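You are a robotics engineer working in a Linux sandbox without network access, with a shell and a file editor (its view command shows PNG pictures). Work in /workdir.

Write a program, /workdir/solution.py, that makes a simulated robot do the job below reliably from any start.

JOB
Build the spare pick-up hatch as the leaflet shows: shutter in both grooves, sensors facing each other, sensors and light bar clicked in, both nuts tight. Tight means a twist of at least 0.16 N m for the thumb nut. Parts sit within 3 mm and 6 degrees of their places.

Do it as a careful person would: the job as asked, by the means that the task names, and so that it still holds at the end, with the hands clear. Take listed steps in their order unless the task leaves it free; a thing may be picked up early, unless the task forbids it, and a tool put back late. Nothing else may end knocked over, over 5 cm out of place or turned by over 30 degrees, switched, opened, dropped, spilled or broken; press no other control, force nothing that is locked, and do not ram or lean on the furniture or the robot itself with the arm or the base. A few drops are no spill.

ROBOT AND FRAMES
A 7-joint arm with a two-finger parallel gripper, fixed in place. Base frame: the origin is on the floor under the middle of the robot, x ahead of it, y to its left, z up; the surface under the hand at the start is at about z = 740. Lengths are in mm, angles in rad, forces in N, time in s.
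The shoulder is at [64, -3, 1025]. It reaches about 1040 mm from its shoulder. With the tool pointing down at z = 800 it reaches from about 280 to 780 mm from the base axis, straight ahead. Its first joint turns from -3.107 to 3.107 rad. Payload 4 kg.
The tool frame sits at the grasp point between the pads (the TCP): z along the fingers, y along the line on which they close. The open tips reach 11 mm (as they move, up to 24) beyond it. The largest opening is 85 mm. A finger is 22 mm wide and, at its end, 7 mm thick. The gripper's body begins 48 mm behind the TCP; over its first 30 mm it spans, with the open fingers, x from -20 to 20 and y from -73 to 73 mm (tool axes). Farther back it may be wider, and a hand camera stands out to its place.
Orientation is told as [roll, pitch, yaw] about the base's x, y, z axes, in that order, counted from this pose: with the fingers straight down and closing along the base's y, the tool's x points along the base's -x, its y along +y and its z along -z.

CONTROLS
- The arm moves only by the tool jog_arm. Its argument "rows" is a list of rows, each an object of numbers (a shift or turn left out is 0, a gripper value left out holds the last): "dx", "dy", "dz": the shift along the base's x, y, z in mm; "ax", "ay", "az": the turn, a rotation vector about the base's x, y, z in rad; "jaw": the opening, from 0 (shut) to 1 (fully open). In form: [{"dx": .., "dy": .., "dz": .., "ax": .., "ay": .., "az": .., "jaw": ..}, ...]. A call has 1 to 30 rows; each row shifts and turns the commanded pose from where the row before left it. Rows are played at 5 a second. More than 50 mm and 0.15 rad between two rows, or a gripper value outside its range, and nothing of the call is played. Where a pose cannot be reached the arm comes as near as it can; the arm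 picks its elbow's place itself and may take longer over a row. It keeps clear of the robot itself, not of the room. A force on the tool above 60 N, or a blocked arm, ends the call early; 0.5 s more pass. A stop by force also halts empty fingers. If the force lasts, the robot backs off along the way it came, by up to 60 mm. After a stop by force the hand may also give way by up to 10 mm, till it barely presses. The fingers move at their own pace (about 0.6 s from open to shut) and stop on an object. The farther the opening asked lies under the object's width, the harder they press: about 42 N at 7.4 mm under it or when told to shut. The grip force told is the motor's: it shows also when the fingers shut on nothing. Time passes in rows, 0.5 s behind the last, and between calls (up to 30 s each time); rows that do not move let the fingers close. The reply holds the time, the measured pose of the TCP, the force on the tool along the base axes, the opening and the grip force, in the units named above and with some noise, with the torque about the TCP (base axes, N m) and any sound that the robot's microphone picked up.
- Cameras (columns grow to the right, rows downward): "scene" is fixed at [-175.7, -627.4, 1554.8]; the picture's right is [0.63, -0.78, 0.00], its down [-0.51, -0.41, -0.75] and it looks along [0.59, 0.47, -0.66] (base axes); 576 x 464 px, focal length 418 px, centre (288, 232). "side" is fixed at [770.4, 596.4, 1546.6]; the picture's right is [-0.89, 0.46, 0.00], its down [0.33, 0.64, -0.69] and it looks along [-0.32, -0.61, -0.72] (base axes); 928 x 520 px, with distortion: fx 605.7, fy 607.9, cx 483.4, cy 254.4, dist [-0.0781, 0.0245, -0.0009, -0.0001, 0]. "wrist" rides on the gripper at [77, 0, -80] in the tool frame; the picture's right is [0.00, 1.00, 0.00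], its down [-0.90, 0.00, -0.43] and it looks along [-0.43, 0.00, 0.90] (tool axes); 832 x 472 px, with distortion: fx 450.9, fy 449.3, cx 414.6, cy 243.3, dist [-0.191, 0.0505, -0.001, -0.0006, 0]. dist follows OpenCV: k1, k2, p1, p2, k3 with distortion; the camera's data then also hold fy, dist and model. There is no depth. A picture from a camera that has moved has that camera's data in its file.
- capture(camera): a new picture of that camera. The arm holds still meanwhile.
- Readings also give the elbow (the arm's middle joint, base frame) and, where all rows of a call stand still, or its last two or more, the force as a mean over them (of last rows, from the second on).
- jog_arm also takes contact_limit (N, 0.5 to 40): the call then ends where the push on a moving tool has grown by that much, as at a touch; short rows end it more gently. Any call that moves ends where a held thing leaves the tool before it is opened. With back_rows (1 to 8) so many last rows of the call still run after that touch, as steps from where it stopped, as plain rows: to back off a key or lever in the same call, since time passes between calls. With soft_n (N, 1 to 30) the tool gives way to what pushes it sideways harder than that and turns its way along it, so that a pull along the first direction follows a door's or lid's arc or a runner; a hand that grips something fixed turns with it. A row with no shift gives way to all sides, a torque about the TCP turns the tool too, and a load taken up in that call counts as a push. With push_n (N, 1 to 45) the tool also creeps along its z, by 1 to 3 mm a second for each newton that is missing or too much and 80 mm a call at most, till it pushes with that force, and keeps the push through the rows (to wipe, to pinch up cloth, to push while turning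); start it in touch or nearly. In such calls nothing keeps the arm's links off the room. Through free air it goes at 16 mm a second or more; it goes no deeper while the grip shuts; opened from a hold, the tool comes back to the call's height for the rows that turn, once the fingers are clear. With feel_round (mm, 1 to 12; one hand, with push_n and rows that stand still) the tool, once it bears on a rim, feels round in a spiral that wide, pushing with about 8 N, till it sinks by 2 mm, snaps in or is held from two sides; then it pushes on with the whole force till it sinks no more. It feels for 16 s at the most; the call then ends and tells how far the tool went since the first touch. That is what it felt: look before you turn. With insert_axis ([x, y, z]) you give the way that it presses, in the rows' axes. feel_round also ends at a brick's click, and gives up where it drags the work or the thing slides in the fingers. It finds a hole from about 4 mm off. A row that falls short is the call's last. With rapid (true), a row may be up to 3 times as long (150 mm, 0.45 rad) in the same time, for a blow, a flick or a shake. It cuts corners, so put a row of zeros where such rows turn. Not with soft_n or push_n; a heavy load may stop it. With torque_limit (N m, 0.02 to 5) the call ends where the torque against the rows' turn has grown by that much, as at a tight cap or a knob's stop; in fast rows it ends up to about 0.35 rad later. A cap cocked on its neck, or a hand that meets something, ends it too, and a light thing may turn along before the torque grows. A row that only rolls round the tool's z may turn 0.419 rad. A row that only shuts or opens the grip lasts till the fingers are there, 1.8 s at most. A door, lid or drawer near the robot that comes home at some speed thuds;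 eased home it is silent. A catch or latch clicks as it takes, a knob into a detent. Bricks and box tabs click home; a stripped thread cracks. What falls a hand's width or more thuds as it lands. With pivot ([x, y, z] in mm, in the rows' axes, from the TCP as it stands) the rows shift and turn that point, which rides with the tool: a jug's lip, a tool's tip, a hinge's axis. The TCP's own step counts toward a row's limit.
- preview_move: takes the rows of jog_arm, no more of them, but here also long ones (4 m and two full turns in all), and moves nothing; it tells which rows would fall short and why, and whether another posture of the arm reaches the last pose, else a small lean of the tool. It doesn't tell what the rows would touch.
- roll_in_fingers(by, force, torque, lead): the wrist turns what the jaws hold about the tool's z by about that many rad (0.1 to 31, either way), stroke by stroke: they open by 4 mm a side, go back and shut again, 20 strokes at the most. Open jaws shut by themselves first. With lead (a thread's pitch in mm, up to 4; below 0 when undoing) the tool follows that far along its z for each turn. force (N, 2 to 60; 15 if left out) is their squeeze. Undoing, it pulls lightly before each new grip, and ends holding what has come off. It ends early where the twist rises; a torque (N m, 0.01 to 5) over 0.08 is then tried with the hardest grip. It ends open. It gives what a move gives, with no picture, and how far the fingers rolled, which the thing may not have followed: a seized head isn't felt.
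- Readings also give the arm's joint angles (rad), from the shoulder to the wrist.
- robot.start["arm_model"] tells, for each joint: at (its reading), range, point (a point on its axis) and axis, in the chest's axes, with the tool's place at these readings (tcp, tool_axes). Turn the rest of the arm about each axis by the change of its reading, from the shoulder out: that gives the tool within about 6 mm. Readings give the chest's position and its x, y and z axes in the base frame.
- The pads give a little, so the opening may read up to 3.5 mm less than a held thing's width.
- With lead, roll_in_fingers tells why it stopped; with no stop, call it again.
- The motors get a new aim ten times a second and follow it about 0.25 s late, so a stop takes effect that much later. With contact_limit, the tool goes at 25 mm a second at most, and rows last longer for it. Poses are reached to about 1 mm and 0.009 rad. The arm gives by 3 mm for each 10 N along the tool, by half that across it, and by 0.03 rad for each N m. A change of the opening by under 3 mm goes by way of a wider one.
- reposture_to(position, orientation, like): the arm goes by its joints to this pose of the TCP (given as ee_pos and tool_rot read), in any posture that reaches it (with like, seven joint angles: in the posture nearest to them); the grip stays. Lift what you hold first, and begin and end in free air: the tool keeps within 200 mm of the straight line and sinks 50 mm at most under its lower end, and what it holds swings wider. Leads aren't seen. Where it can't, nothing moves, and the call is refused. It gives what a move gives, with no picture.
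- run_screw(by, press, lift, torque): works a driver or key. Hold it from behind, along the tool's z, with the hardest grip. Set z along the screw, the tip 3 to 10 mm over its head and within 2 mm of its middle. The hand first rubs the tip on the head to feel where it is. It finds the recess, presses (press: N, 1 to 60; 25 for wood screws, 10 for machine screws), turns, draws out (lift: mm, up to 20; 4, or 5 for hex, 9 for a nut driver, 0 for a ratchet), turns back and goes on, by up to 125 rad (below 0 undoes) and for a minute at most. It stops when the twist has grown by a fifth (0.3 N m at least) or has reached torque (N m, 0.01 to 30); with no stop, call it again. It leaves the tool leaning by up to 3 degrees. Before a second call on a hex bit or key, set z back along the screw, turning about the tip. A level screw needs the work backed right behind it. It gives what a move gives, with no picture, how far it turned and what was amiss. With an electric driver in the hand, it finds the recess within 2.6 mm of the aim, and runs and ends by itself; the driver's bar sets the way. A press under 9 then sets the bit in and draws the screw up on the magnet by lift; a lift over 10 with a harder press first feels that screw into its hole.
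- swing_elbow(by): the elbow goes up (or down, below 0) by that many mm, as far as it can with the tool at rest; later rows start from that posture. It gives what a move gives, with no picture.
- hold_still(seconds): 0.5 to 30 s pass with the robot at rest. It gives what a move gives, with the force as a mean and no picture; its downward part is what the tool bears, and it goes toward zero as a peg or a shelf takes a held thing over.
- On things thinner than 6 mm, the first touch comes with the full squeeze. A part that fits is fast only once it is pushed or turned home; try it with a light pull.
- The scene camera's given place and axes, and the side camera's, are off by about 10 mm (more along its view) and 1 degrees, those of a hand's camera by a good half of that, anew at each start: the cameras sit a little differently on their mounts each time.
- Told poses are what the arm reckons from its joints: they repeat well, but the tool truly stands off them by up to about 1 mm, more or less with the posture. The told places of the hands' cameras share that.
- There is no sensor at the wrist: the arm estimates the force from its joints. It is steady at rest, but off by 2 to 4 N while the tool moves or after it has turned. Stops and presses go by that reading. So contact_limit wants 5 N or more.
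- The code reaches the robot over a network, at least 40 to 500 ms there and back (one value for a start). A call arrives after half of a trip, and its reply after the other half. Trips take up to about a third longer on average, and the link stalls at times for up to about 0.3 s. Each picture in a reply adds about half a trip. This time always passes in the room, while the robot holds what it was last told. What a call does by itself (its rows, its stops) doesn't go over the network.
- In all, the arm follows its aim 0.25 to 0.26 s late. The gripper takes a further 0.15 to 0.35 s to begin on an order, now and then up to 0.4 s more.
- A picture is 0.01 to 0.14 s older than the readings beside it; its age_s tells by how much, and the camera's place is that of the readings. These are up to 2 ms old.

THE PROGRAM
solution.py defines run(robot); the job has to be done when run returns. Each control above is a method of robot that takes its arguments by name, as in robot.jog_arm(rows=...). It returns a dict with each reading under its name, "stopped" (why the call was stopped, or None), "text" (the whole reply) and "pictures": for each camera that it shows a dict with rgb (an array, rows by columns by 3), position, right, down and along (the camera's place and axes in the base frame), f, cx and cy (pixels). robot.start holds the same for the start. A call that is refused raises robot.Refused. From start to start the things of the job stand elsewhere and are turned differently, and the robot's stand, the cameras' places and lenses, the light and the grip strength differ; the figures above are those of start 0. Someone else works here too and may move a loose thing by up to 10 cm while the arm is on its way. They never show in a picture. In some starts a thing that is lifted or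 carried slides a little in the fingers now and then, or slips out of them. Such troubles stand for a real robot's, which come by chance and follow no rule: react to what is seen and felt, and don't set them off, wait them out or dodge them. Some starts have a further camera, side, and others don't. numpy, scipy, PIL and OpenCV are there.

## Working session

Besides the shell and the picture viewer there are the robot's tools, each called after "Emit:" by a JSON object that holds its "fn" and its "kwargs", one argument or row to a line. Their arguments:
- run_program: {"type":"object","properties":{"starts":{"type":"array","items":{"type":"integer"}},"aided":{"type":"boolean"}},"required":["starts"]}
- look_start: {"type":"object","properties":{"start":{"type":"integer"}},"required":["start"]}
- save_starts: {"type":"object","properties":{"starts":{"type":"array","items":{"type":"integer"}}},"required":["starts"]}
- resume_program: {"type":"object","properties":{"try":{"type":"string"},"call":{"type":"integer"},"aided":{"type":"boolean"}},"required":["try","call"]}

Start 0 reads:
time: 0.0
ee_pos: [357.7, 365.8, 1020.2]
tool_rot: [0.0, 0.0, -0.002]
wrist_force: [0.0, 0.0, 0.0]
ft_torque: [0.0, 0.0, 0.0]
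finger_gap: 85.3
grip_force: 0.1
joint angles: [0.88, 0.41, -0.007, 1.421, 0.003, 1.311, 2.253]
elbow: [170.9, 125.9, 1411.0]
chest position: [-0.0, -0.0, 1024.8]
chest axes: [[1.0, -0.0004, 0.0], [0.0004, 1.0, 0.0], [0.0, 0.0, 1.0]]
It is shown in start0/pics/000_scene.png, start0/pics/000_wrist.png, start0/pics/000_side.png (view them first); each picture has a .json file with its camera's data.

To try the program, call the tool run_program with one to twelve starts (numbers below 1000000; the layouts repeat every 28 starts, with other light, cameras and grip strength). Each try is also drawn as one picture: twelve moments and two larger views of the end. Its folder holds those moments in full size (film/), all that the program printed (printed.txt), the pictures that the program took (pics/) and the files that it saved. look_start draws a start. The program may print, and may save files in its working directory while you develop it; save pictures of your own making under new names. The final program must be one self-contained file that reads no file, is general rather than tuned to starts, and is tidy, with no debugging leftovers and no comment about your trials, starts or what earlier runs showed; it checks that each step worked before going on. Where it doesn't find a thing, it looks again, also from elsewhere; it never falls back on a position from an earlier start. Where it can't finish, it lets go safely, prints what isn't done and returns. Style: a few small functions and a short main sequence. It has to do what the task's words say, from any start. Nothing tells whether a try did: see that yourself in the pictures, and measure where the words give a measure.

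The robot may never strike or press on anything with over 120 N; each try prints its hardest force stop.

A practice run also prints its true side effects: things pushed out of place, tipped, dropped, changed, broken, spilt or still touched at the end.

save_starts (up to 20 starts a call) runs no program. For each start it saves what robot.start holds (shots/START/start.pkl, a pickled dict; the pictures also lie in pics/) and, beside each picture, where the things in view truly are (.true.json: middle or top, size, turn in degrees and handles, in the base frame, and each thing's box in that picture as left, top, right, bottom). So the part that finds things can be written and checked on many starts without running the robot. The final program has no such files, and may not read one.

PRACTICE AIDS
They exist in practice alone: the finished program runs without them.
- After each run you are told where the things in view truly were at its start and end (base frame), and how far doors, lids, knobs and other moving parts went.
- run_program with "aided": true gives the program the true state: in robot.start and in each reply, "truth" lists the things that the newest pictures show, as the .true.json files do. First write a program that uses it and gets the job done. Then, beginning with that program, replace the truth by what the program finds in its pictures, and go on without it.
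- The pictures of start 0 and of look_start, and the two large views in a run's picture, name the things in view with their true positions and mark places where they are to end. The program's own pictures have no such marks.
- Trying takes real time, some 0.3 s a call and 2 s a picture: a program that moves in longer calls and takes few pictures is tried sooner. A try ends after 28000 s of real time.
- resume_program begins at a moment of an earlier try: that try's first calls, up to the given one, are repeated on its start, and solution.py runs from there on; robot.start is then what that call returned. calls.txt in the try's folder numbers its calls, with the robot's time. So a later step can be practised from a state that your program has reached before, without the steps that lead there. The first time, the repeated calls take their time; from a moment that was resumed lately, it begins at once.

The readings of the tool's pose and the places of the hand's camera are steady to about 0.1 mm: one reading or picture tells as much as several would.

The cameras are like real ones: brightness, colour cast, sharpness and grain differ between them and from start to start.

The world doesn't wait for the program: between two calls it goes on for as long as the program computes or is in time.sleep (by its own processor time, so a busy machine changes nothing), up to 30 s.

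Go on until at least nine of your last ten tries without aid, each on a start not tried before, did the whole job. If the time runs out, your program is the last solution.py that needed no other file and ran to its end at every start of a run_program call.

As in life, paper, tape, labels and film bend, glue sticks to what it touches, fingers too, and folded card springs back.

```bash
cd /workdir; ls -laR . | head -50; cat start0/pics/*.json; nproc; python3 -V; pip list 2>/dev/null
```

```text
.:
total 16
drwxr-xr-x  4 agent agent 4096 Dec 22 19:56 .
drwxr-xr-x 22 root  root  4096 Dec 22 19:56 ..
drwxr-xr-x  2 agent agent 4096 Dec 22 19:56 pics
drwxr-xr-x  3 agent agent 4096 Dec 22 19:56 start0

./pics:
total 8
drwxr-xr-x 2 agent agent 4096 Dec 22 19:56 .
drwxr-xr-x 4 agent agent 4096 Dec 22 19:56 ..

./start0:
total 12
drwxr-xr-x 3 agent agent 4096 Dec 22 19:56 .
drwxr-xr-x 4 agent agent 4096 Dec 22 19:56 ..
drwxr-xr-x 2 agent agent 4096 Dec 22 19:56 pics

./start0/pics:
total 1536
drwxr-xr-x 2 agent agent   4096 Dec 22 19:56 .
drwxr-xr-x 3 agent agent   4096 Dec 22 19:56 ..
-rw-r--r-- 1 agent agent    198 Jan  1  1970 000_scene.json
-rw-r--r-- 1 agent agent 419707 Jan  1  1970 000_scene.png
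-rw-r--r-- 1 agent agent    276 Jan  1  1970 000_side.json
-rw-r--r-- 1 agent agent 712521 Jan  1  1970 000_side.png
-rw-r--r-- 1 agent agent    272 Jan  1  1970 000_wrist.json
-rw-r--r-- 1 agent agent 414709 Jan  1  1970 000_wrist.png
{"position": [-175.7, -627.4, 1554.8], "right": [0.6256, -0.7801, 0.0], "down": [-0.5118, -0.4104, -0.7547], "along": [0.5888, 0.4722, -0.6561], "f": 417.8, "cx": 288.0, "cy": 232.0, "age_s": 0.121}{"position": [770.4, 596.4, 1546.6], "right": [-0.8872, 0.4615, 0.0], "down": [0.3329, 0.6399, -0.6926], "along": [-0.3196, -0.6144, -0.7213], "f": 605.7, "cx": 483.4, "cy": 254.4, "fy": 607.9, "dist": [-0.0781, 0.0245, -0.0009, -0.0001, 0], "model": "radial", "age_s": 0.091}{"position": [281.8, 364.9, 1100.4], "right": [0.0014, 1.0, -0.0005], "down": [0.9032, -0.001, 0.4292], "along": [0.4292, -0.0011, -0.9032], "f": 450.9, "cx": 414.6, "cy": 243.3, "fy": 449.3, "dist": [-0.191, 0.0505, -0.001, -0.0006, 0], "model": "radial", "age_s": 0.018}2
Python 3.13.15
```

View /workdir/start0/pics/000_scene.png

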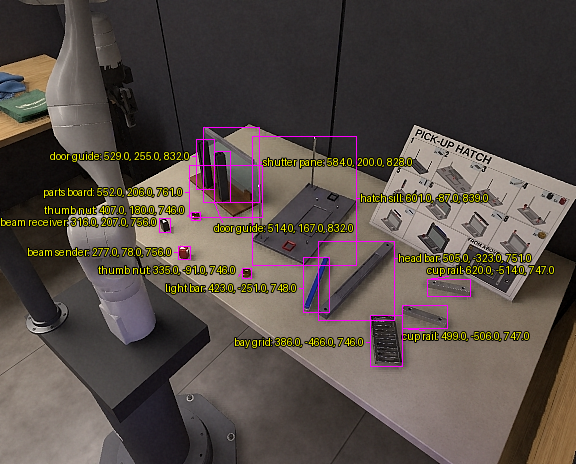

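View /workdir/start0/pics/000_wrist.png

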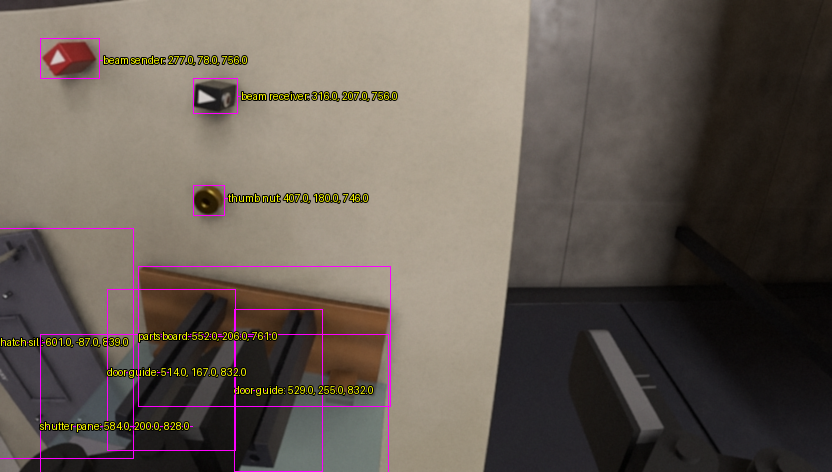

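View /workdir/start0/pics/000_side.png

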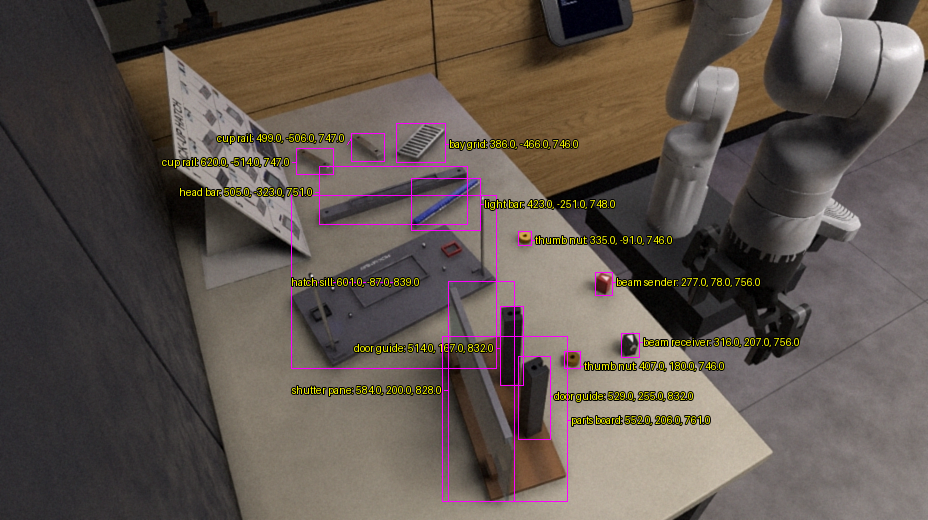

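Emit:
{"fn": "save_starts", "kwargs": {
  "starts": [0,1,2,3,4,5,6,7,8,9,10,11,12,13]
}}

```text
shots/0: start.pkl, pics/000_scene.true.json, pics/000_wrist.true.json, pics/000_side.true.json
shots/1: start.pkl, pics/000_scene.true.json, pics/000_wrist.true.json, pics/000_side.true.json
shots/2: start.pkl, pics/000_scene.true.json, pics/000_wrist.true.json, pics/000_side.true.json
shots/3: start.pkl, pics/000_scene.true.json, pics/000_wrist.true.json, pics/000_side.true.json
shots/4: start.pkl, pics/000_scene.true.json, pics/000_wrist.true.json, pics/000_side.true.json
shots/5: start.pkl, pics/000_scene.true.json, pics/000_wrist.true.json, pics/000_side.true.json
shots/6: start.pkl, pics/000_scene.true.json, pics/000_wrist.true.json, pics/000_side.true.json
shots/7: start.pkl, pics/000_scene.true.json, pics/000_wrist.true.json, pics/000_side.true.json
shots/8: start.pkl, pics/000_scene.true.json, pics/000_wrist.true.json, pics/000_side.true.json
shots/9: start.pkl, pics/000_scene.true.json, pics/000_wrist.true.json, pics/000_side.true.json
shots/10: start.pkl, pics/000_scene.true.json, pics/000_wrist.true.json, pics/000_side.true.json
shots/11: start.pkl, pics/000_scene.true.json, pics/000_wrist.true.json, pics/000_side.true.json
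shots/12: start.pkl, pics/000_scene.true.json, pics/000_wrist.true.json, pics/000_side.true.json
shots/13: start.pkl, pics/000_scene.true.json, pics/000_wrist.true.json, pics/000_side.true.json
```

```bash
cd /workdir; ls -R shots | head -40; cat shots/0/pics/*scene.true.json; python3 -c "
import pickle
d=pickle.load(open('shots/0/start.pkl','rb'))
for k,v in d.items():
    if k!='pictures': print(k,':',v)
for k,v in d['pictures'].items():
    print(k,{a:(b if a!='rgb' else b.shape) for a,b in v.items()})
"; python3 -c "import cv2,scipy,numpy,PIL;print(cv2.__version__,scipy.__version__,numpy.__version__,PIL.__version__)"; free -g; python3 -c "import matplotlib"; which gcc g++ cc
```

```text
shots:
0
1
10
11
12
13
2
3
4
5
6
7
8
9

shots/0:
pics
start.pkl

shots/0/pics:
000_scene.json
000_scene.png
000_scene.true.json
000_side.json
000_side.png
000_side.true.json
000_wrist.json
000_wrist.png
000_wrist.true.json

shots/1:
pics
start.pkl

shots/1/pics:
000_scene.json
000_scene.png
000_scene.true.json
000_side.json
{"time_s": 0.0, "things": [{"name": "hatch sill", "centre": [601.0, -87.0, 839.0], "size": [316.0, 170.0, 197.0], "yaw": 7.0, "tilt": 0, "foot_top_z": [740.0, 937.0], "box": [252, 136, 356, 265]}, {"name": "door guide", "centre": [529.0, 255.0, 832.0], "size": [26.0, 24.0, 160.0], "yaw": -180.0, "tilt": 0, "foot_top_z": [752.0, 912.0], "box": [196, 139, 214, 189]}, {"name": "cup rail", "centre": [620.0, -514.0, 747.0], "size": [16.0, 100.0, 15.0], "yaw": -156.0, "tilt": 0, "foot_top_z": [740.0, 755.0], "box": [427, 279, 470, 296]}, {"name": "door guide", "centre": [514.0, 167.0, 832.0], "size": [26.0, 24.0, 160.0], "yaw": 160.0, "tilt": 0, "foot_top_z": [752.0, 912.0], "box": [214, 151, 230, 202]}, {"name": "cup rail", "centre": [499.0, -506.0, 747.0], "size": [16.0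, 100.0, 15.0], "yaw": -165.0, "tilt": 0, "foot_top_z": [740.0, 755.0], "box": [402, 305, 447, 328]}, {"name": "bay grid", "centre": [386.0, -466.0, 746.0], "size": [120.0, 56.0, 12.0], "yaw": 36.0, "tilt": 0, "foot_top_z": [740.0, 752.0], "box": [370, 315, 402, 366]}, {"name": "shutter pane", "centre": [584.0, 200.0, 828.0], "size": [270.0, 10.0, 152.0], "yaw": -100.0, "tilt": 1, "foot_top_z": [752.0, 904.0], "box": [203, 127, 259, 202]}, {"name": "head bar", "centre": [505.0, -323.0, 751.0], "size": [310.0, 26.0, 23.0], "yaw": -1.0, "tilt": 0, "foot_top_z": [740.0, 763.0], "box": [318, 241, 394, 320]}, {"name": "beam sender", "centre": [277.0, 78.0, 756.0], "size": [25.0, 18.0, 32.0], "yaw": -63.0, "tilt": 0, "foot_top_z": [740.0, 772.0], "box": [178, 246, 190, 259]}, {"name": "beam receiver", "centre": [316.0, 207.0, 756.0], "size": [25.0, 18.0, 32.0], "yaw": -104.0, "tilt": 0, "foot_top_z": [740.0, 772.0], "box": [159, 218, 170, 232]}, {"name": "thumb nut", "centre": [335.0, -91.0, 746.0], "size": [24.0, 23.0, 12.0], "yaw": 136.0, "tilt": 0, "foot_top_z": [740.0, 752.0], "box": [242, 268, 251, 278]}, {"name": "thumb nut", "centre": [407.0, 180.0, 746.0], "size": [24.0, 23.0, 12.0], "yaw": 57.0, "tilt": 0, "foot_top_z": [740.0, 752.0], "box": [191, 212, 200, 220]}, {"name": "light bar", "centre": [423.0, -251.0, 748.0], "size": [180.0, 14.0, 17.0], "yaw": -161.0, "tilt": 0, "foot_top_z": [740.0, 757.0], "box": [303, 257, 329, 312]}, {"name": "parts board", "centre": [552.0, 206.0, 761.0], "size": [250.0, 110.0, 42.0], "yaw": -100.0, "tilt": 0, "foot_top_z": [740.0, 782.0], "box": [189, 165, 262, 217]}]}stopped : None
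text : time: 0.0
ee_pos: [357.7, 365.8, 1020.2]
tool_rot: [0.0, 0.0, -0.002]
wrist_force: [0.0, 0.0, 0.0]
ft_torque: [0.0, 0.0, 0.0]
finger_gap: 85.3
grip_force: 0.1
joint angles: [0.88, 0.41, -0.007, 1.421, 0.003, 1.311, 2.253]
elbow: [170.9, 125.9, 1411.0]
chest position: [-0.0, -0.0, 1024.8]
chest axes: [[1.0, -0.0004, 0.0], [0.0004, 1.0, 0.0], [0.0, 0.0, 1.0]]
time : 0.0
ee_pos : [357.7, 365.8, 1020.2]
tool_rot : [0.0, 0.0, -0.002]
wrist_force : [0.0, 0.0, 0.0]
ft_torque : [0.0, 0.0, 0.0]
finger_gap : 85.3
grip_force : 0.1
joint angles : [0.88, 0.41, -0.007, 1.421, 0.003, 1.311, 2.253]
elbow : [170.9, 125.9, 1411.0]
chest position : [-0.0, -0.0, 1024.8]
chest axes : [[1.0, -0.0004, 0.0], [0.0004, 1.0, 0.0], [0.0, 0.0, 1.0]]
arm_model : {'at': [0.88017, 0.41015, -0.00716, 1.42087, 0.00297, 1.31004, 2.2527], 'range': [[-3.05433, 3.05433], [-2.19911, 2.19911], [-3.05433, 3.05433], [0.03491, 2.53073], [-3.05433, 3.05433], [-2.04204, 2.04204], [-3.05433, 3.05433]], 'point': [[60.0, 0.0, -128.4], [64.1, -3.4, 0.0], [122.5, 57.2, 192.9], [171.0, 125.9, 385.9], [293.2, 286.1, 332.2], [357.7, 365.6, 305.0], [357.6, 365.8, 137.5]], 'axis': [[0.0, 0.0, 1.0], [-0.7709, 0.637, 0.0], [-0.254, -0.3074, -0.917], [-0.775, 0.6319, 0.0028], [-0.6101, -0.7494, 0.2574], [-0.7755, 0.6313, -0.0001], [-0.0003, -0.0003, 1.0]], 'slides': [False, False, False, False, False, False, False], 'tcp': [357.7, 365.8, -4.5], 'tool_axes': [[-1.0, 0.0013, -0.0003], [0.0013, 1.0, 0.0003], [0.0003, 0.0003, -1.0]]}
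scene {'position': array([-175.7, -627.4, 1554.8]), 'right': array([ 0.6256, -0.7801,  0.    ]), 'down': array([-0.5118, -0.4104, -0.7547]), 'along': array([ 0.5888,  0.4722, -0.6561]), 'f': 417.8, 'cx': 288.0, 'cy': 232.0, 'age_s': 0.121, 'rgb': (464, 576, 3)}
wrist {'position': array([ 281.8,  364.9, 1100.4]), 'right': array([ 1.4e-03,  1.0e+00, -5.0e-04]), 'down': array([ 0.9032, -0.001 ,  0.4292]), 'along': array([ 0.4292, -0.0011, -0.9032]), 'f': 450.9, 'cx': 414.6, 'cy': 243.3, 'fy': 449.3, 'dist': array([-0.191 ,  0.0505, -0.001 , -0.0006,  0.    ]), 'model': 'radial', 'age_s': 0.018, 'rgb': (472, 832, 3)}
side {'position': array([ 770.4,  596.4, 1546.6]), 'right': array([-0.8872,  0.4615,  0.    ]), 'down': array([ 0.3329,  0.6399, -0.6926]), 'along': array([-0.3196, -0.6144, -0.7213]), 'f': 605.7, 'cx': 483.4, 'cy': 254.4, 'fy': 607.9, 'dist': array([-0.0781,  0.0245, -0.0009, -0.0001,  0.    ]), 'model': 'radial', 'age_s': 0.091, 'rgb': (520, 928, 3)}
4.12.0 1.16.1 2.3.5 12.3.0
               total        used        free      shared  buff/cache   available
Mem:               3           0           3           0           0           3
Swap:              0           0           0Traceback (most recent call last):
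  File "<string>", line 1, in <module>
    import matplotlib
ModuleNotFoundError: No module named 'matplotlib'
which: no gcc in (/usr/local/sbin:/usr/local/bin:/usr/sbin:/usr/bin:/sbin:/bin)
which: no g++ in (/usr/local/sbin:/usr/local/bin:/usr/sbin:/usr/bin:/sbin:/bin)
which: no cc in (/usr/local/sbin:/usr/local/bin:/usr/sbin:/usr/bin:/sbin:/bin)
```

Emit:
{"fn": "save_starts", "kwargs": {
  "starts": [14,15,16,17,18,19,20,21,22,23,24,25,26,27]
}}

```text
shots/14: start.pkl, pics/000_scene.true.json, pics/000_wrist.true.json, pics/000_side.true.json
shots/15: start.pkl, pics/000_scene.true.json, pics/000_wrist.true.json, pics/000_side.true.json
shots/16: start.pkl, pics/000_scene.true.json, pics/000_wrist.true.json, pics/000_side.true.json
shots/17: start.pkl, pics/000_scene.true.json, pics/000_wrist.true.json, pics/000_side.true.json
shots/18: start.pkl, pics/000_scene.true.json, pics/000_wrist.true.json, pics/000_side.true.json
shots/19: start.pkl, pics/000_scene.true.json, pics/000_wrist.true.json, pics/000_side.true.json
shots/20: start.pkl, pics/000_scene.true.json, pics/000_wrist.true.json, pics/000_side.true.json
shots/21: start.pkl, pics/000_scene.true.json, pics/000_wrist.true.json, pics/000_side.true.json
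shots/22: start.pkl, pics/000_scene.true.json, pics/000_wrist.true.json, pics/000_side.true.json
shots/23: start.pkl, pics/000_scene.true.json, pics/000_wrist.true.json, pics/000_side.true.json
shots/24: start.pkl, pics/000_scene.true.json, pics/000_wrist.true.json, pics/000_side.true.json
shots/25: start.pkl, pics/000_scene.true.json, pics/000_wrist.true.json, pics/000_side.true.json
shots/26: start.pkl, pics/000_scene.true.json, pics/000_wrist.true.json, pics/000_side.true.json
shots/27: start.pkl, pics/000_scene.true.json, pics/000_wrist.true.json, pics/000_side.true.json
```

```bash
cd /workdir; mkdir -p v; cat > truth.py <<'E'
import json,glob,pickle,sys
import numpy as np
def truth(s):
    out=[]
    for f in sorted(glob.glob(f'shots/{s}/pics/*.true.json')):
        for t in json.load(open(f))['things']:
            if not any(o['name']==t['name'] and o['centre']==t['centre'] for o in out): out.append(t)
    return sorted(out,key=lambda t:t['name'])
if __name__=='__main__':
    for s in range(28):
        try: d=pickle.load(open(f'shots/{s}/start.pkl','rb'))
        except: continue
        print('##',s,d['ee_pos'],d['tool_rot'],list(d['pictures']),d['pictures']['scene']['position'],d['chest position'])
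        print('  '+'; '.join(f"{t['name']} {t['centre'][0]:.0f},{t['centre'][1]:.0f} y{t['yaw']:.0f}" for t in truth(s)))
E
python3 truth.py
python3 -c "
from PIL import Image
ims=[Image.open(f'shots/{s}/pics/000_scene.png') for s in range(12)]
W=Image.new('RGB',(576*4,464*3))
for i,m in enumerate(ims): W.paste(m,(576*(i%4),464*(i//4)))
W.save('v/scenes.png')"
```

```text
## 0 [357.7, 365.8, 1020.2] [0.0, 0.0, -0.002] ['scene', 'wrist', 'side'] [-175.7 -627.4 1554.8] [-0.0, -0.0, 1024.8]
  bay grid 386,-466 y36; beam receiver 316,207 y-104; beam sender 277,78 y-63; cup rail 620,-514 y-156; cup rail 499,-506 y-165; door guide 529,255 y-180; door guide 514,167 y160; hatch sill 601,-87 y7; head bar 505,-323 y-1; light bar 423,-251 y-161; parts board 552,206 y-100; shutter pane 584,200 y-100; thumb nut 335,-91 y136; thumb nut 407,180 y57
## 1 [125.4, 434.1, 1059.1] [0.0, 0.0, 0.0] ['scene', 'wrist', 'side'] [-775.1  753.2 2175.1] [-0.1, -0.1, 1024.9]
  bay grid 726,103 y-116; beam receiver -11,471 y-163; beam sender 501,596 y121; cup rail 545,-37 y-106; cup rail 693,-27 y-155; door guide 94,633 y-142; door guide 135,554 y-162; hatch sill 366,363 y-49; head bar 512,187 y42; light bar 551,103 y46; parts board 142,608 y-62; shutter pane 171,623 y-62; thumb nut 139,408 y19; thumb nut 230,263 y-180
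## 2 [117.2, 357.5, 1101.0] [-0.001, 0.0, 0.0] ['scene', 'wrist', 'side'] [-740.6  570.4 1577.6] [-0.0, 0.0, 1024.9]
  bay grid 647,-19 y-162; beam receiver 248,432 y75; beam sender 179,275 y63; cup rail 492,114 y122; cup rail 755,145 y-174; door guide 72,552 y-121; door guide 139,494 y-141; hatch sill 405,305 y-45; head bar 497,401 y133; light bar 625,234 y-142; parts board 126,546 y-41; shutter pane 147,571 y-41; thumb nut 215,308 y-100; thumb nut 66,457 y22
## 3 [451.9, 302.3, 1002.5] [0.0, -0.002, 0.0] ['scene', 'wrist', 'side'] [-347.1  610.3 1584.3] [-0.0, 0.1, 1024.8]
  bay grid 645,-28 y-88; beam receiver -11,507 y-17; beam sender 166,403 y105; cup rail 772,133 y61; cup rail 756,37 y61; door guide 226,677 y-113; door guide 300,628 y-133; hatch leaflet 778,414 y-50; hatch sill 377,300 y-11; head bar 550,162 y46; light bar 604,112 y25; shutter pane 298,706 y-33; thumb nut 54,408 y-121; thumb nut 125,558 y126
## 4 [119.3, 356.6, 1096.2] [0.0, 0.0, 0.0] ['scene', 'wrist', 'side'] [-207.2  730.1 1639. ] [0.0, 0.1, 1024.8]
  bay grid 577,2 y151; beam receiver 396,530 y-21; beam sender 62,492 y166; cup rail 541,496 y120; cup rail 759,143 y-115; door guide 92,631 y-117; door guide 163,578 y-137; hatch sill 369,383 y-47; head bar 566,257 y-138; light bar 656,85 y-76; parts board 146,629 y-37; shutter pane 166,656 y-37; thumb nut 194,366 y-142; thumb nut 220,313 y-21
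## 5 [374.8, 266.2, 1097.3] [0.0, 0.0, 0.0] ['scene', 'wrist', 'side'] [-391.2  433.8 1615.4] [0.1, 0.1, 1024.9]
  bay grid 867,193 y51; beam receiver 137,408 y143; beam sender 301,560 y72; cup rail 542,88 y57; cup rail 728,191 y-49; door guide 146,698 y-123; door guide 211,637 y-143; hatch sill 396,383 y26; head bar 530,202 y43; light bar 620,209 y36; shutter pane 223,714 y-43; thumb nut 210,504 y-110; thumb nut 174,435 y-117
## 6 [63.3, 481.0, 1006.3] [0.002, 0.0, 0.0] ['scene', 'wrist', 'side'] [  88.1 1123.4 1864.8] [0.1, -0.0, 1024.9]
  bay grid 641,-38 y63; beam receiver 150,501 y-100; beam sender 549,413 y29; cup rail 799,135 y59; cup rail 765,27 y119; door guide 191,632 y-140; door guide 235,555 y-160; hatch sill 437,287 y-45; head bar 599,106 y36; light bar 377,136 y-60; parts board 240,609 y-60; shutter pane 268,625 y-60; thumb nut 211,414 y76; thumb nut 33,533 y-39
## 7 [448.9, 98.0, 1110.2] [-0.002, 0.0, 0.0] ['scene', 'wrist', 'side'] [-319.8  419.6 1589.7] [-0.1, 0.2, 1024.7]
  bay grid 614,-6 y148; beam receiver 306,482 y46; beam sender 42,460 y120; cup rail 761,36 y137; cup rail 561,309 y-41; door guide 113,654 y-121; door guide 180,595 y-141; hatch sill 400,360 y41; head bar 523,202 y46; light bar 688,189 y97; shutter pane 188,673 y-41; thumb nut 268,504 y161; thumb nut 400,568 y95
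## 8 [459.9, 7.6, 1087.3] [0.007, 0.002, -0.002] ['scene', 'wrist', 'side'] [-493.6  603.9 1813.8] [-0.1, 0.1, 1024.8]
  bay grid 546,-9 y-73; beam receiver 559,504 y84; beam sender 66,435 y131; cup rail 653,105 y68; cup rail 723,-39 y-164; door guide 206,591 y-106; door guide 287,553 y-126; hatch sill 445,307 y-45; head bar 329,172 y-39; light bar 844,120 y137; shutter pane 274,630 y-26; thumb nut 144,511 y74; thumb nut 84,389 y144
## 9 [497.9, -217.9, 1025.1] [-0.002, 0.0, 0.0] ['scene', 'wrist', 'side'] [  95.  -552.8 1667.7] [-0.1, -0.0, 1024.6]
  bay grid 398,-456 y-49; beam receiver 661,99 y178; beam sender 355,268 y-23; cup rail 606,-496 y-73; cup rail 612,-392 y32; door guide 421,314 y-169; door guide 423,225 y171; hatch leaflet 780,-300 y-89; hatch sill 480,-58 y-94; head bar 501,-259 y1; light bar 418,-323 y171; shutter pane 486,271 y-89; thumb nut 317,-52 y69; thumb nut 286,30 y-105
## 10 [474.0, 265.0, 1017.9] [-0.002, 0.0, 0.0] ['scene', 'wrist', 'side'] [-1046.5   660.5  1752.6] [-0.1, -0.1, 1024.9]
  bay grid 708,-36 y-29; beam receiver 88,501 y-145; beam sender 279,439 y144; cup rail 742,107 y-109; cup rail 551,307 y-154; door guide 205,645 y-125; door guide 267,582 y-145; hatch leaflet 779,454 y-46; hatch sill 407,377 y-136; head bar 574,199 y48; light bar 697,212 y-142; shutter pane 281,658 y-45; thumb nut 388,767 y108; thumb nut 251,513 y53
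## 11 [461.8, 209.9, 1038.6] [0.0, 0.0, -0.002] ['scene', 'wrist', 'side'] [ 729.1  576.8 1592.6] [0.0, 0.1, 1024.9]
  bay grid 382,-508 y-175; beam receiver 404,369 y18; beam sender 404,120 y59; cup rail 481,-605 y-30; cup rail 517,-457 y-107; door guide 508,292 y-180; door guide 493,205 y160; hatch sill 481,-94 y-87; head bar 477,-293 y178; light bar 348,-385 y-152; parts board 531,243 y-100; shutter pane 563,238 y-100; thumb nut 372,228 y89; thumb nut 273,-10 y-55
## 12 [148.2, 435.4, 1067.6] [0.0, 0.0, 0.0] ['scene', 'wrist', 'side'] [-408.7 1046.3 1675.8] [-0.0, -0.1, 1024.8]
  bay grid 745,8 y114; beam receiver 202,432 y109; beam sender 363,405 y95; cup rail 674,259 y-23; cup rail 845,111 y51; door guide 228,569 y-99; door guide 312,541 y-119; hatch sill 517,324 y-129; head bar 658,153 y47; light bar 755,169 y39; parts board 280,584 y-19; shutter pane 290,616 y-19; thumb nut 257,374 y49; thumb nut 542,535 y70
## 13 [506.9, -196.0, 1009.3] [-0.002, 0.0, 0.0] ['scene', 'wrist', 'side'] [  63.9  727.2 1412.7] [-0.0, 0.0, 1024.8]
  bay grid 356,-431 y124; beam receiver 284,181 y-69; beam sender 655,186 y-88; cup rail 571,-404 y87; cup rail 624,-499 y16; door guide 422,284 y-162; door guide 435,196 y178; hatch leaflet 792,-333 y-88; hatch sill 449,-68 y-89; head bar 427,-321 y-178; light bar 626,-5 y-122; shutter pane 492,249 y-82; thumb nut 321,264 y32; thumb nut 308,90 y175
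## 14 [383.5, 253.9, 1023.7] [0.0, 0.0, 0.0] ['scene', 'wrist', 'side'] [-310.   521.2 1630.1] [-0.0, -0.0, 1024.9]
  bay grid 606,1 y-50; beam receiver 302,195 y-45; beam sender 280,420 y-40; cup rail 864,137 y93; cup rail 762,243 y-51; door guide 151,664 y-133; door guide 205,593 y-153; hatch sill 451,358 y-144; head bar 568,198 y-130; light bar 758,81 y-45; shutter pane 229,668 y-53; thumb nut 222,342 y-45; thumb nut 205,434 y21
## 15 [421.7, 169.3, 1072.3] [0.0, 0.0, 0.0] ['scene', 'wrist', 'side'] [ 174.9  605.7 1490.7] [0.1, -0.0, 1024.9]
  bay grid 349,-531 y95; beam receiver 475,58 y77; beam sender 295,-25 y-140; cup rail 517,-610 y-93; cup rail 513,-451 y59; door guide 594,255 y177; door guide 575,168 y157; hatch sill 432,-159 y84; head bar 574,-163 y90; light bar 429,-377 y6; parts board 615,205 y-103; shutter pane 647,197 y-103; thumb nut 380,218 y-13; thumb nut 319,177 y-144
## 16 [435.7, 19.9, 1078.1] [0.0, 0.0, -0.002] ['scene', 'wrist', 'side'] [ -61.2  414.5 1589.5] [0.0, -0.0, 1024.9]
  bay grid 425,-455 y107; beam receiver 372,-7 y79; beam sender 791,47 y-48; cup rail 417,-216 y82; cup rail 720,-419 y0; door guide 592,307 y-155; door guide 616,221 y-175; hatch sill 579,-71 y-6; head bar 537,-271 y2; light bar 612,-413 y91; shutter pane 666,280 y-75; thumb nut 488,101 y75; thumb nut 437,133 y16
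## 17 [424.7, 176.8, 1047.8] [0.0, 0.0, 0.0] ['scene', 'wrist', 'side'] [-316.1  439.3 1564.9] [-0.2, 0.0, 1024.9]
  bay grid 725,8 y139; beam receiver 177,441 y-49; beam sender 282,344 y78; cup rail 496,135 y147; cup rail 794,160 y61; door guide 260,601 y-100; door guide 343,569 y-120; hatch sill 491,341 y-139; head bar 645,140 y42; light bar 691,-80 y-55; shutter pane 324,645 y-20; thumb nut 199,377 y-90; thumb nut 248,474 y87
## 18 [457.8, 39.5, 1105.7] [0.0, 0.0, 0.003] ['scene', 'wrist', 'side'] [-201.5  708.6 1964.5] [0.0, -0.1, 1024.8]
  bay grid 699,-43 y166; beam receiver 113,482 y-74; beam sender 450,546 y25; cup rail 577,190 y169; cup rail 872,-46 y34; door guide 219,510 y-108; door guide 297,469 y-128; hatch sill 417,290 y-133; head bar 602,67 y38; light bar 770,-144 y-117; shutter pane 288,546 y-28; thumb nut 497,124 y-99; thumb nut 189,410 y-156
## 19 [318.1, 331.9, 1040.1] [0.0, 0.0, 0.0] ['scene', 'wrist', 'side'] [-288.5  588.6 1544.1] [-0.1, -0.1, 1024.9]
  bay grid 794,-109 y156; beam receiver 90,413 y-22; beam sender 242,355 y40; cup rail 607,379 y-174; cup rail 690,-20 y39; door guide 257,576 y-106; door guide 337,536 y-126; hatch sill 433,226 y146; head bar 626,114 y45; light bar 594,-78 y80; parts board 311,584 y-26; shutter pane 325,613 y-26; thumb nut 317,131 y-87; thumb nut 465,481 y-71
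## 20 [456.9, 52.9, 1109.8] [-0.002, -0.002, -0.002] ['scene', 'wrist', 'side'] [-168.9  498.3 1398.9] [0.1, 0.0, 1024.9]
  bay grid 390,-473 y-69; beam receiver 361,43 y-75; beam sender 322,-79 y-27; cup rail 543,-418 y-157; cup rail 494,-596 y142; door guide 547,279 y165; door guide 510,198 y145; hatch sill 483,-97 y-91; head bar 417,-324 y-5; light bar 610,-499 y89; parts board 557,226 y-115; shutter pane 587,212 y-115; thumb nut 356,296 y166; thumb nut 360,-14 y147
## 21 [459.5, 12.7, 1018.6] [0.0, 0.0, 0.0] ['scene', 'wrist', 'side'] [ 652.1  843.6 1858. ] [-0.1, 0.1, 1024.8]
  bay grid 307,-367 y73; beam receiver 354,175 y-52; beam sender 334,296 y142; cup rail 427,-363 y131; cup rail 560,-372 y97; door guide 495,337 y-163; door guide 507,248 y177; hatch leaflet 786,-221 y-86; hatch sill 379,-47 y-107; head bar 437,-265 y-3; light bar 461,-498 y47; parts board 532,296 y-83; shutter pane 565,301 y-83; thumb nut 616,-3 y-77; thumb nut 544,6 y97
## 22 [309.7, 339.9, 1084.3] [0.0, 0.0, 0.002] ['scene', 'wrist', 'side'] [-524.9  435.1 1778.5] [-0.1, -0.0, 1024.8]
  bay grid 629,-20 y49; beam receiver 432,491 y-100; beam sender 567,557 y-153; cup rail 728,-137 y-4; cup rail 669,401 y47; door guide 269,648 y-145; door guide 307,567 y-165; hatch sill 481,251 y-111; head bar 680,131 y45; light bar 821,28 y-25; parts board 316,621 y-65; shutter pane 346,635 y-65; thumb nut 311,360 y176; thumb nut 156,446 y-126
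## 23 [405.1, 216.4, 1091.4] [-0.002, 0.0, 0.0] ['scene', 'wrist', 'side'] [-298.   509.2 1641. ] [0.1, 0.0, 1024.7]
  bay grid 756,71 y-19; beam receiver 94,434 y-85; beam sender 439,579 y-35; cup rail 689,150 y-39; cup rail 621,218 y-103; door guide 154,615 y-104; door guide 235,579 y-124; hatch sill 367,310 y131; head bar 506,411 y130; light bar 616,-85 y120; shutter pane 221,655 y-24; thumb nut 299,162 y31; thumb nut 190,297 y-171
## 24 [479.4, -52.7, 1027.0] [0.0, 0.0, -0.002] ['scene', 'wrist', 'side'] [-336.2  349.3 1399.4] [-0.1, -0.1, 1024.7]
  bay grid 737,-71 y133; beam receiver 324,329 y100; beam sender 293,394 y-66; cup rail 670,148 y-67; cup rail 879,67 y-146; door guide 378,554 y-140; door guide 422,477 y-160; hatch sill 596,275 y46; head bar 906,196 y130; light bar 766,52 y-37; shutter pane 455,548 y-60; thumb nut 353,384 y-90; thumb nut 212,550 y89
## 25 [474.9, 263.4, 1007.4] [0.0, 0.0, 0.0] ['scene', 'wrist', 'side'] [-182.1  495.2 1608.2] [-0.0, -0.2, 1024.7]
  bay grid 891,26 y137; beam receiver 643,415 y165; beam sender 237,494 y-43; cup rail 806,81 y-48; cup rail 767,-56 y-70; door guide 234,593 y-127; door guide 294,528 y-147; hatch sill 464,263 y124; head bar 853,184 y-44; light bar 693,135 y71; shutter pane 312,604 y-47; thumb nut 449,603 y149; thumb nut 291,226 y-96
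## 26 [448.7, 95.6, 1075.2] [0.0, 0.002, 0.0] ['scene', 'wrist', 'side'] [-448.9  404.1 1461.2] [-0.0, -0.2, 1024.8]
  bay grid 669,85 y30; beam receiver 16,484 y-43; beam sender 399,504 y119; cup rail 526,254 y-101; cup rail 848,75 y37; door guide 143,553 y-131; door guide 199,485 y-151; hatch sill 370,207 y137; head bar 603,130 y43; light bar 719,-85 y18; shutter pane 221,559 y-51; thumb nut 85,422 y-70; thumb nut 536,369 y57
## 27 [269.8, 372.2, 1040.4] [0.0, 0.002, -0.002] ['scene', 'wrist', 'side'] [-318.9  333.2 1575.5] [-0.1, 0.1, 1024.8]
  bay grid 681,-68 y-33; beam receiver 241,257 y-62; beam sender 72,404 y60; cup rail 574,408 y-49; cup rail 843,87 y-135; door guide 191,546 y-144; door guide 229,466 y-164; hatch sill 473,237 y-42; head bar 591,71 y46; light bar 577,-20 y-135; parts board 238,519 y-64; shutter pane 268,534 y-64; thumb nut 185,330 y-107; thumb nut 396,589 y114
```

View /workdir/v/scenes.png

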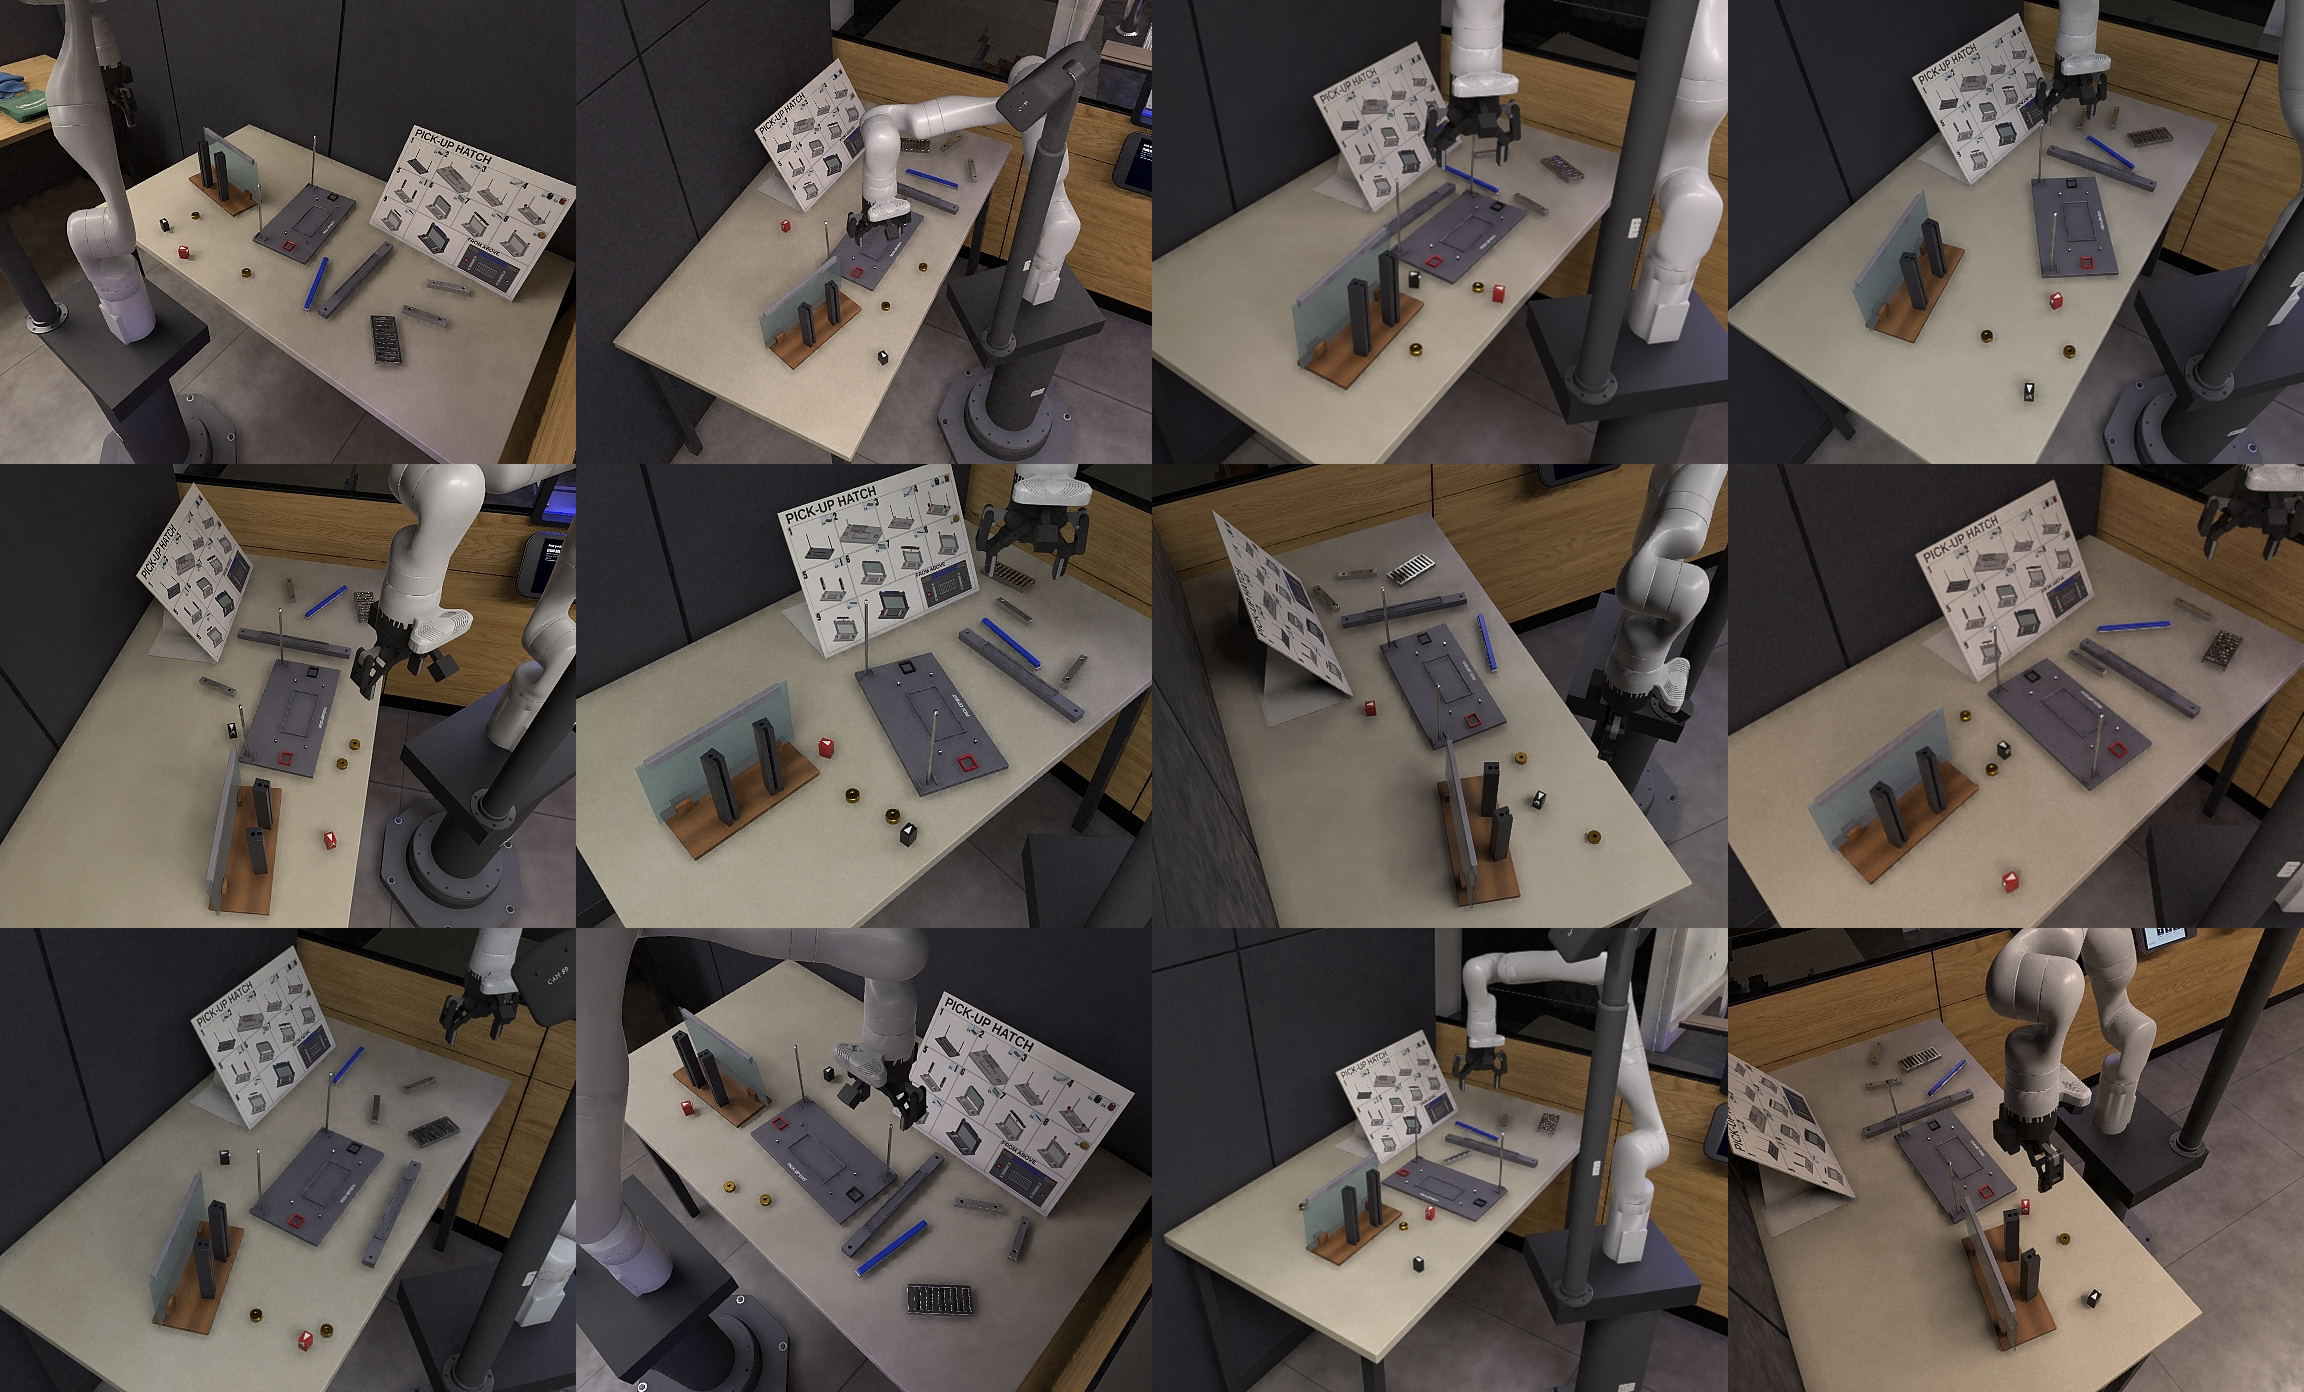

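```bash
cd /workdir; python3 -c "
from truth import truth
for t in truth(9): print(t)
"
cat > base0.py <<'E'
import numpy as np, cv2, pickle
from scipy.spatial.transform import Rotation as Rot
R0=np.diag([-1.,1,-1])
class Arm:
    def __init__(s,robot):
        s.r=robot; s.take(robot.start); s.p=s.pos.copy(); s.R=s.rot.copy(); s.n=0
    def take(s,rep):
        s.last=rep; s.pos=np.array(rep['ee_pos'],float); s.rot=Rot.from_euler('xyz',rep['tool_rot']).as_matrix()@R0
        return rep
    def go(s,p,R,jaw=None,step=45,**kw):
        p=np.array(p,float)
        d=p-s.pos; w=Rot.from_matrix(R@s.rot.T).as_rotvec()
        n=int(max(1,np.ceil(np.linalg.norm(d)/step),np.ceil(np.linalg.norm(w)/0.14)))
        row=dict(zip(('dx','dy','dz','ax','ay','az'),map(float,np.r_[d,w]/n)))
        if jaw is not None: row['jaw']=jaw
        while n>0:
            rep=s.take(s.r.jog_arm(rows=[row]*min(n,30),**kw)); n-=30
        print('go',p.round(1),'->',s.pos,rep['tool_rot'],rep['stopped'],list(rep.get('pictures',{})))
        return rep
    def snap(s,name):
        rep=s.r.capture(camera='wrist'); pic=rep['pictures']['wrist']
        cv2.imwrite(name+'.png',pic['rgb'][...,::-1]); pickle.dump(dict(pic=pic,pos=s.pos,rot=s.rot,truth=rep.get('truth')),open(name+'.pkl','wb'))
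        return rep
def ori(yaw=0,pitch=0):
    return (Rot.from_euler('z',yaw)*Rot.from_euler('y',pitch)).as_matrix()@R0
CAM=np.array([77,0,-80.]); ALONG=np.array([-.43,0,.9]); ALONG/=np.linalg.norm(ALONG)
def view(target,dist,yaw,pitch):
    R=ori(yaw,pitch); return np.array(target)-R@(ALONG*dist+CAM),R
E
cat base0.py > solution.py; cat >> solution.py <<'E'
def run(robot):
    a=Arm(robot)
    print(robot.start['truth'])
    p,R=view([770,-300,870],330,0,-0.6)
    rep=a.go(p,R); print(rep['text']); a.snap('leaf')
    for i,(dy,x,z) in enumerate([(110,795,930),(0,795,930),(-110,795,930),(110,770,870),(0,770,870),(-110,770,870),(110,740,800),(0,740,800),(-110,740,800)]):
        p,R=view([x,-300+dy,z],200,0,-0.6)
        a.go(p,R); a.snap(f'leaf{i}')
E
```

```text
{'name': 'bay grid', 'centre': [398.0, -456.0, 746.0], 'size': [120.0, 56.0, 12.0], 'yaw': -49.0, 'tilt': 0, 'foot_top_z': [740.0, 752.0], 'box': [331, 355, 397, 389]}
{'name': 'beam receiver', 'centre': [661.0, 99.0, 756.0], 'size': [25.0, 18.0, 32.0], 'yaw': 178.0, 'tilt': 0, 'foot_top_z': [740.0, 772.0], 'box': [247, 138, 259, 154]}
{'name': 'beam sender', 'centre': [355.0, 268.0, 756.0], 'size': [25.0, 18.0, 32.0], 'yaw': -23.0, 'tilt': 0, 'foot_top_z': [740.0, 772.0], 'box': [105, 172, 119, 188]}
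{'name': 'cup rail', 'centre': [606.0, -496.0, 747.0], 'size': [16.0, 100.0, 15.0], 'yaw': -73.0, 'tilt': 0, 'foot_top_z': [740.0, 755.0], 'box': [431, 288, 454, 334]}
{'name': 'cup rail', 'centre': [612.0, -392.0, 747.0], 'size': [16.0, 100.0, 15.0], 'yaw': 32.0, 'tilt': 0, 'foot_top_z': [740.0, 755.0], 'box': [378, 269, 427, 286]}
{'name': 'door guide', 'centre': [421.0, 314.0, 832.0], 'size': [26.0, 24.0, 160.0], 'yaw': -169.0, 'tilt': 0, 'foot_top_z': [752.0, 912.0], 'box': [96, 102, 131, 161]}
{'name': 'door guide', 'centre': [423.0, 225.0, 832.0], 'size': [26.0, 24.0, 160.0], 'yaw': 171.0, 'tilt': 0, 'foot_top_z': [752.0, 912.0], 'box': [121, 121, 154, 180]}
{'name': 'hatch leaflet', 'centre': [780.0, -300.0, 873.0], 'size': [420.0, 193.0, 265.0], 'yaw': -89.0, 'tilt': 0, 'foot_top_z': [740.0, 1005.0], 'box': [316, 63, 559, 289]}
{'name': 'hatch sill', 'centre': [480.0, -58.0, 839.0], 'size': [316.0, 170.0, 197.0], 'yaw': -94.0, 'tilt': 0, 'foot_top_z': [740.0, 937.0], 'box': [174, 117, 322, 297]}
{'name': 'head bar', 'centre': [501.0, -259.0, 751.0], 'size': [310.0, 26.0, 23.0], 'yaw': 1.0, 'tilt': 0, 'foot_top_z': [740.0, 763.0], 'box': [265, 223, 369, 331]}
{'name': 'light bar', 'centre': [418.0, -323.0, 748.0], 'size': [180.0, 14.0, 17.0], 'yaw': 171.0, 'tilt': 0, 'foot_top_z': [740.0, 757.0], 'box': [280, 292, 352, 350]}
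{'name': 'shutter pane', 'centre': [486.0, 271.0, 828.0], 'size': [270.0, 10.0, 152.0], 'yaw': -89.0, 'tilt': 1, 'foot_top_z': [752.0, 904.0], 'box': [102, 79, 192, 178]}
{'name': 'thumb nut', 'centre': [317.0, -52.0, 746.0], 'size': [24.0, 23.0, 12.0], 'yaw': 69.0, 'tilt': 0, 'foot_top_z': [740.0, 752.0], 'box': [183, 266, 196, 278]}
{'name': 'thumb nut', 'centre': [286.0, 30.0, 746.0], 'size': [24.0, 23.0, 12.0], 'yaw': -105.0, 'tilt': 0, 'foot_top_z': [740.0, 752.0], 'box': [148, 253, 160, 265]}
```

```bash
cd /workdir; cat base0.py > solution.py; cat >> solution.py <<'E'
def run(robot):
    a=Arm(robot)
    p,R=view([758,-221,870],330,0,-0.6)
    rep=a.go(p,R); print(rep['text']); a.snap('leaf')
    for i,(dy,x,z) in enumerate([(110,790,935),(0,790,935),(-110,790,935),(-110,758,870),(0,758,870),(110,758,870),(110,730,815),(0,730,815),(-110,730,815)]):
        p,R=view([x,-221+dy,z],190,0,-0.4)
        a.go(p,R); a.snap(f'leaf{i}')
E
```

```text
(no output)
```

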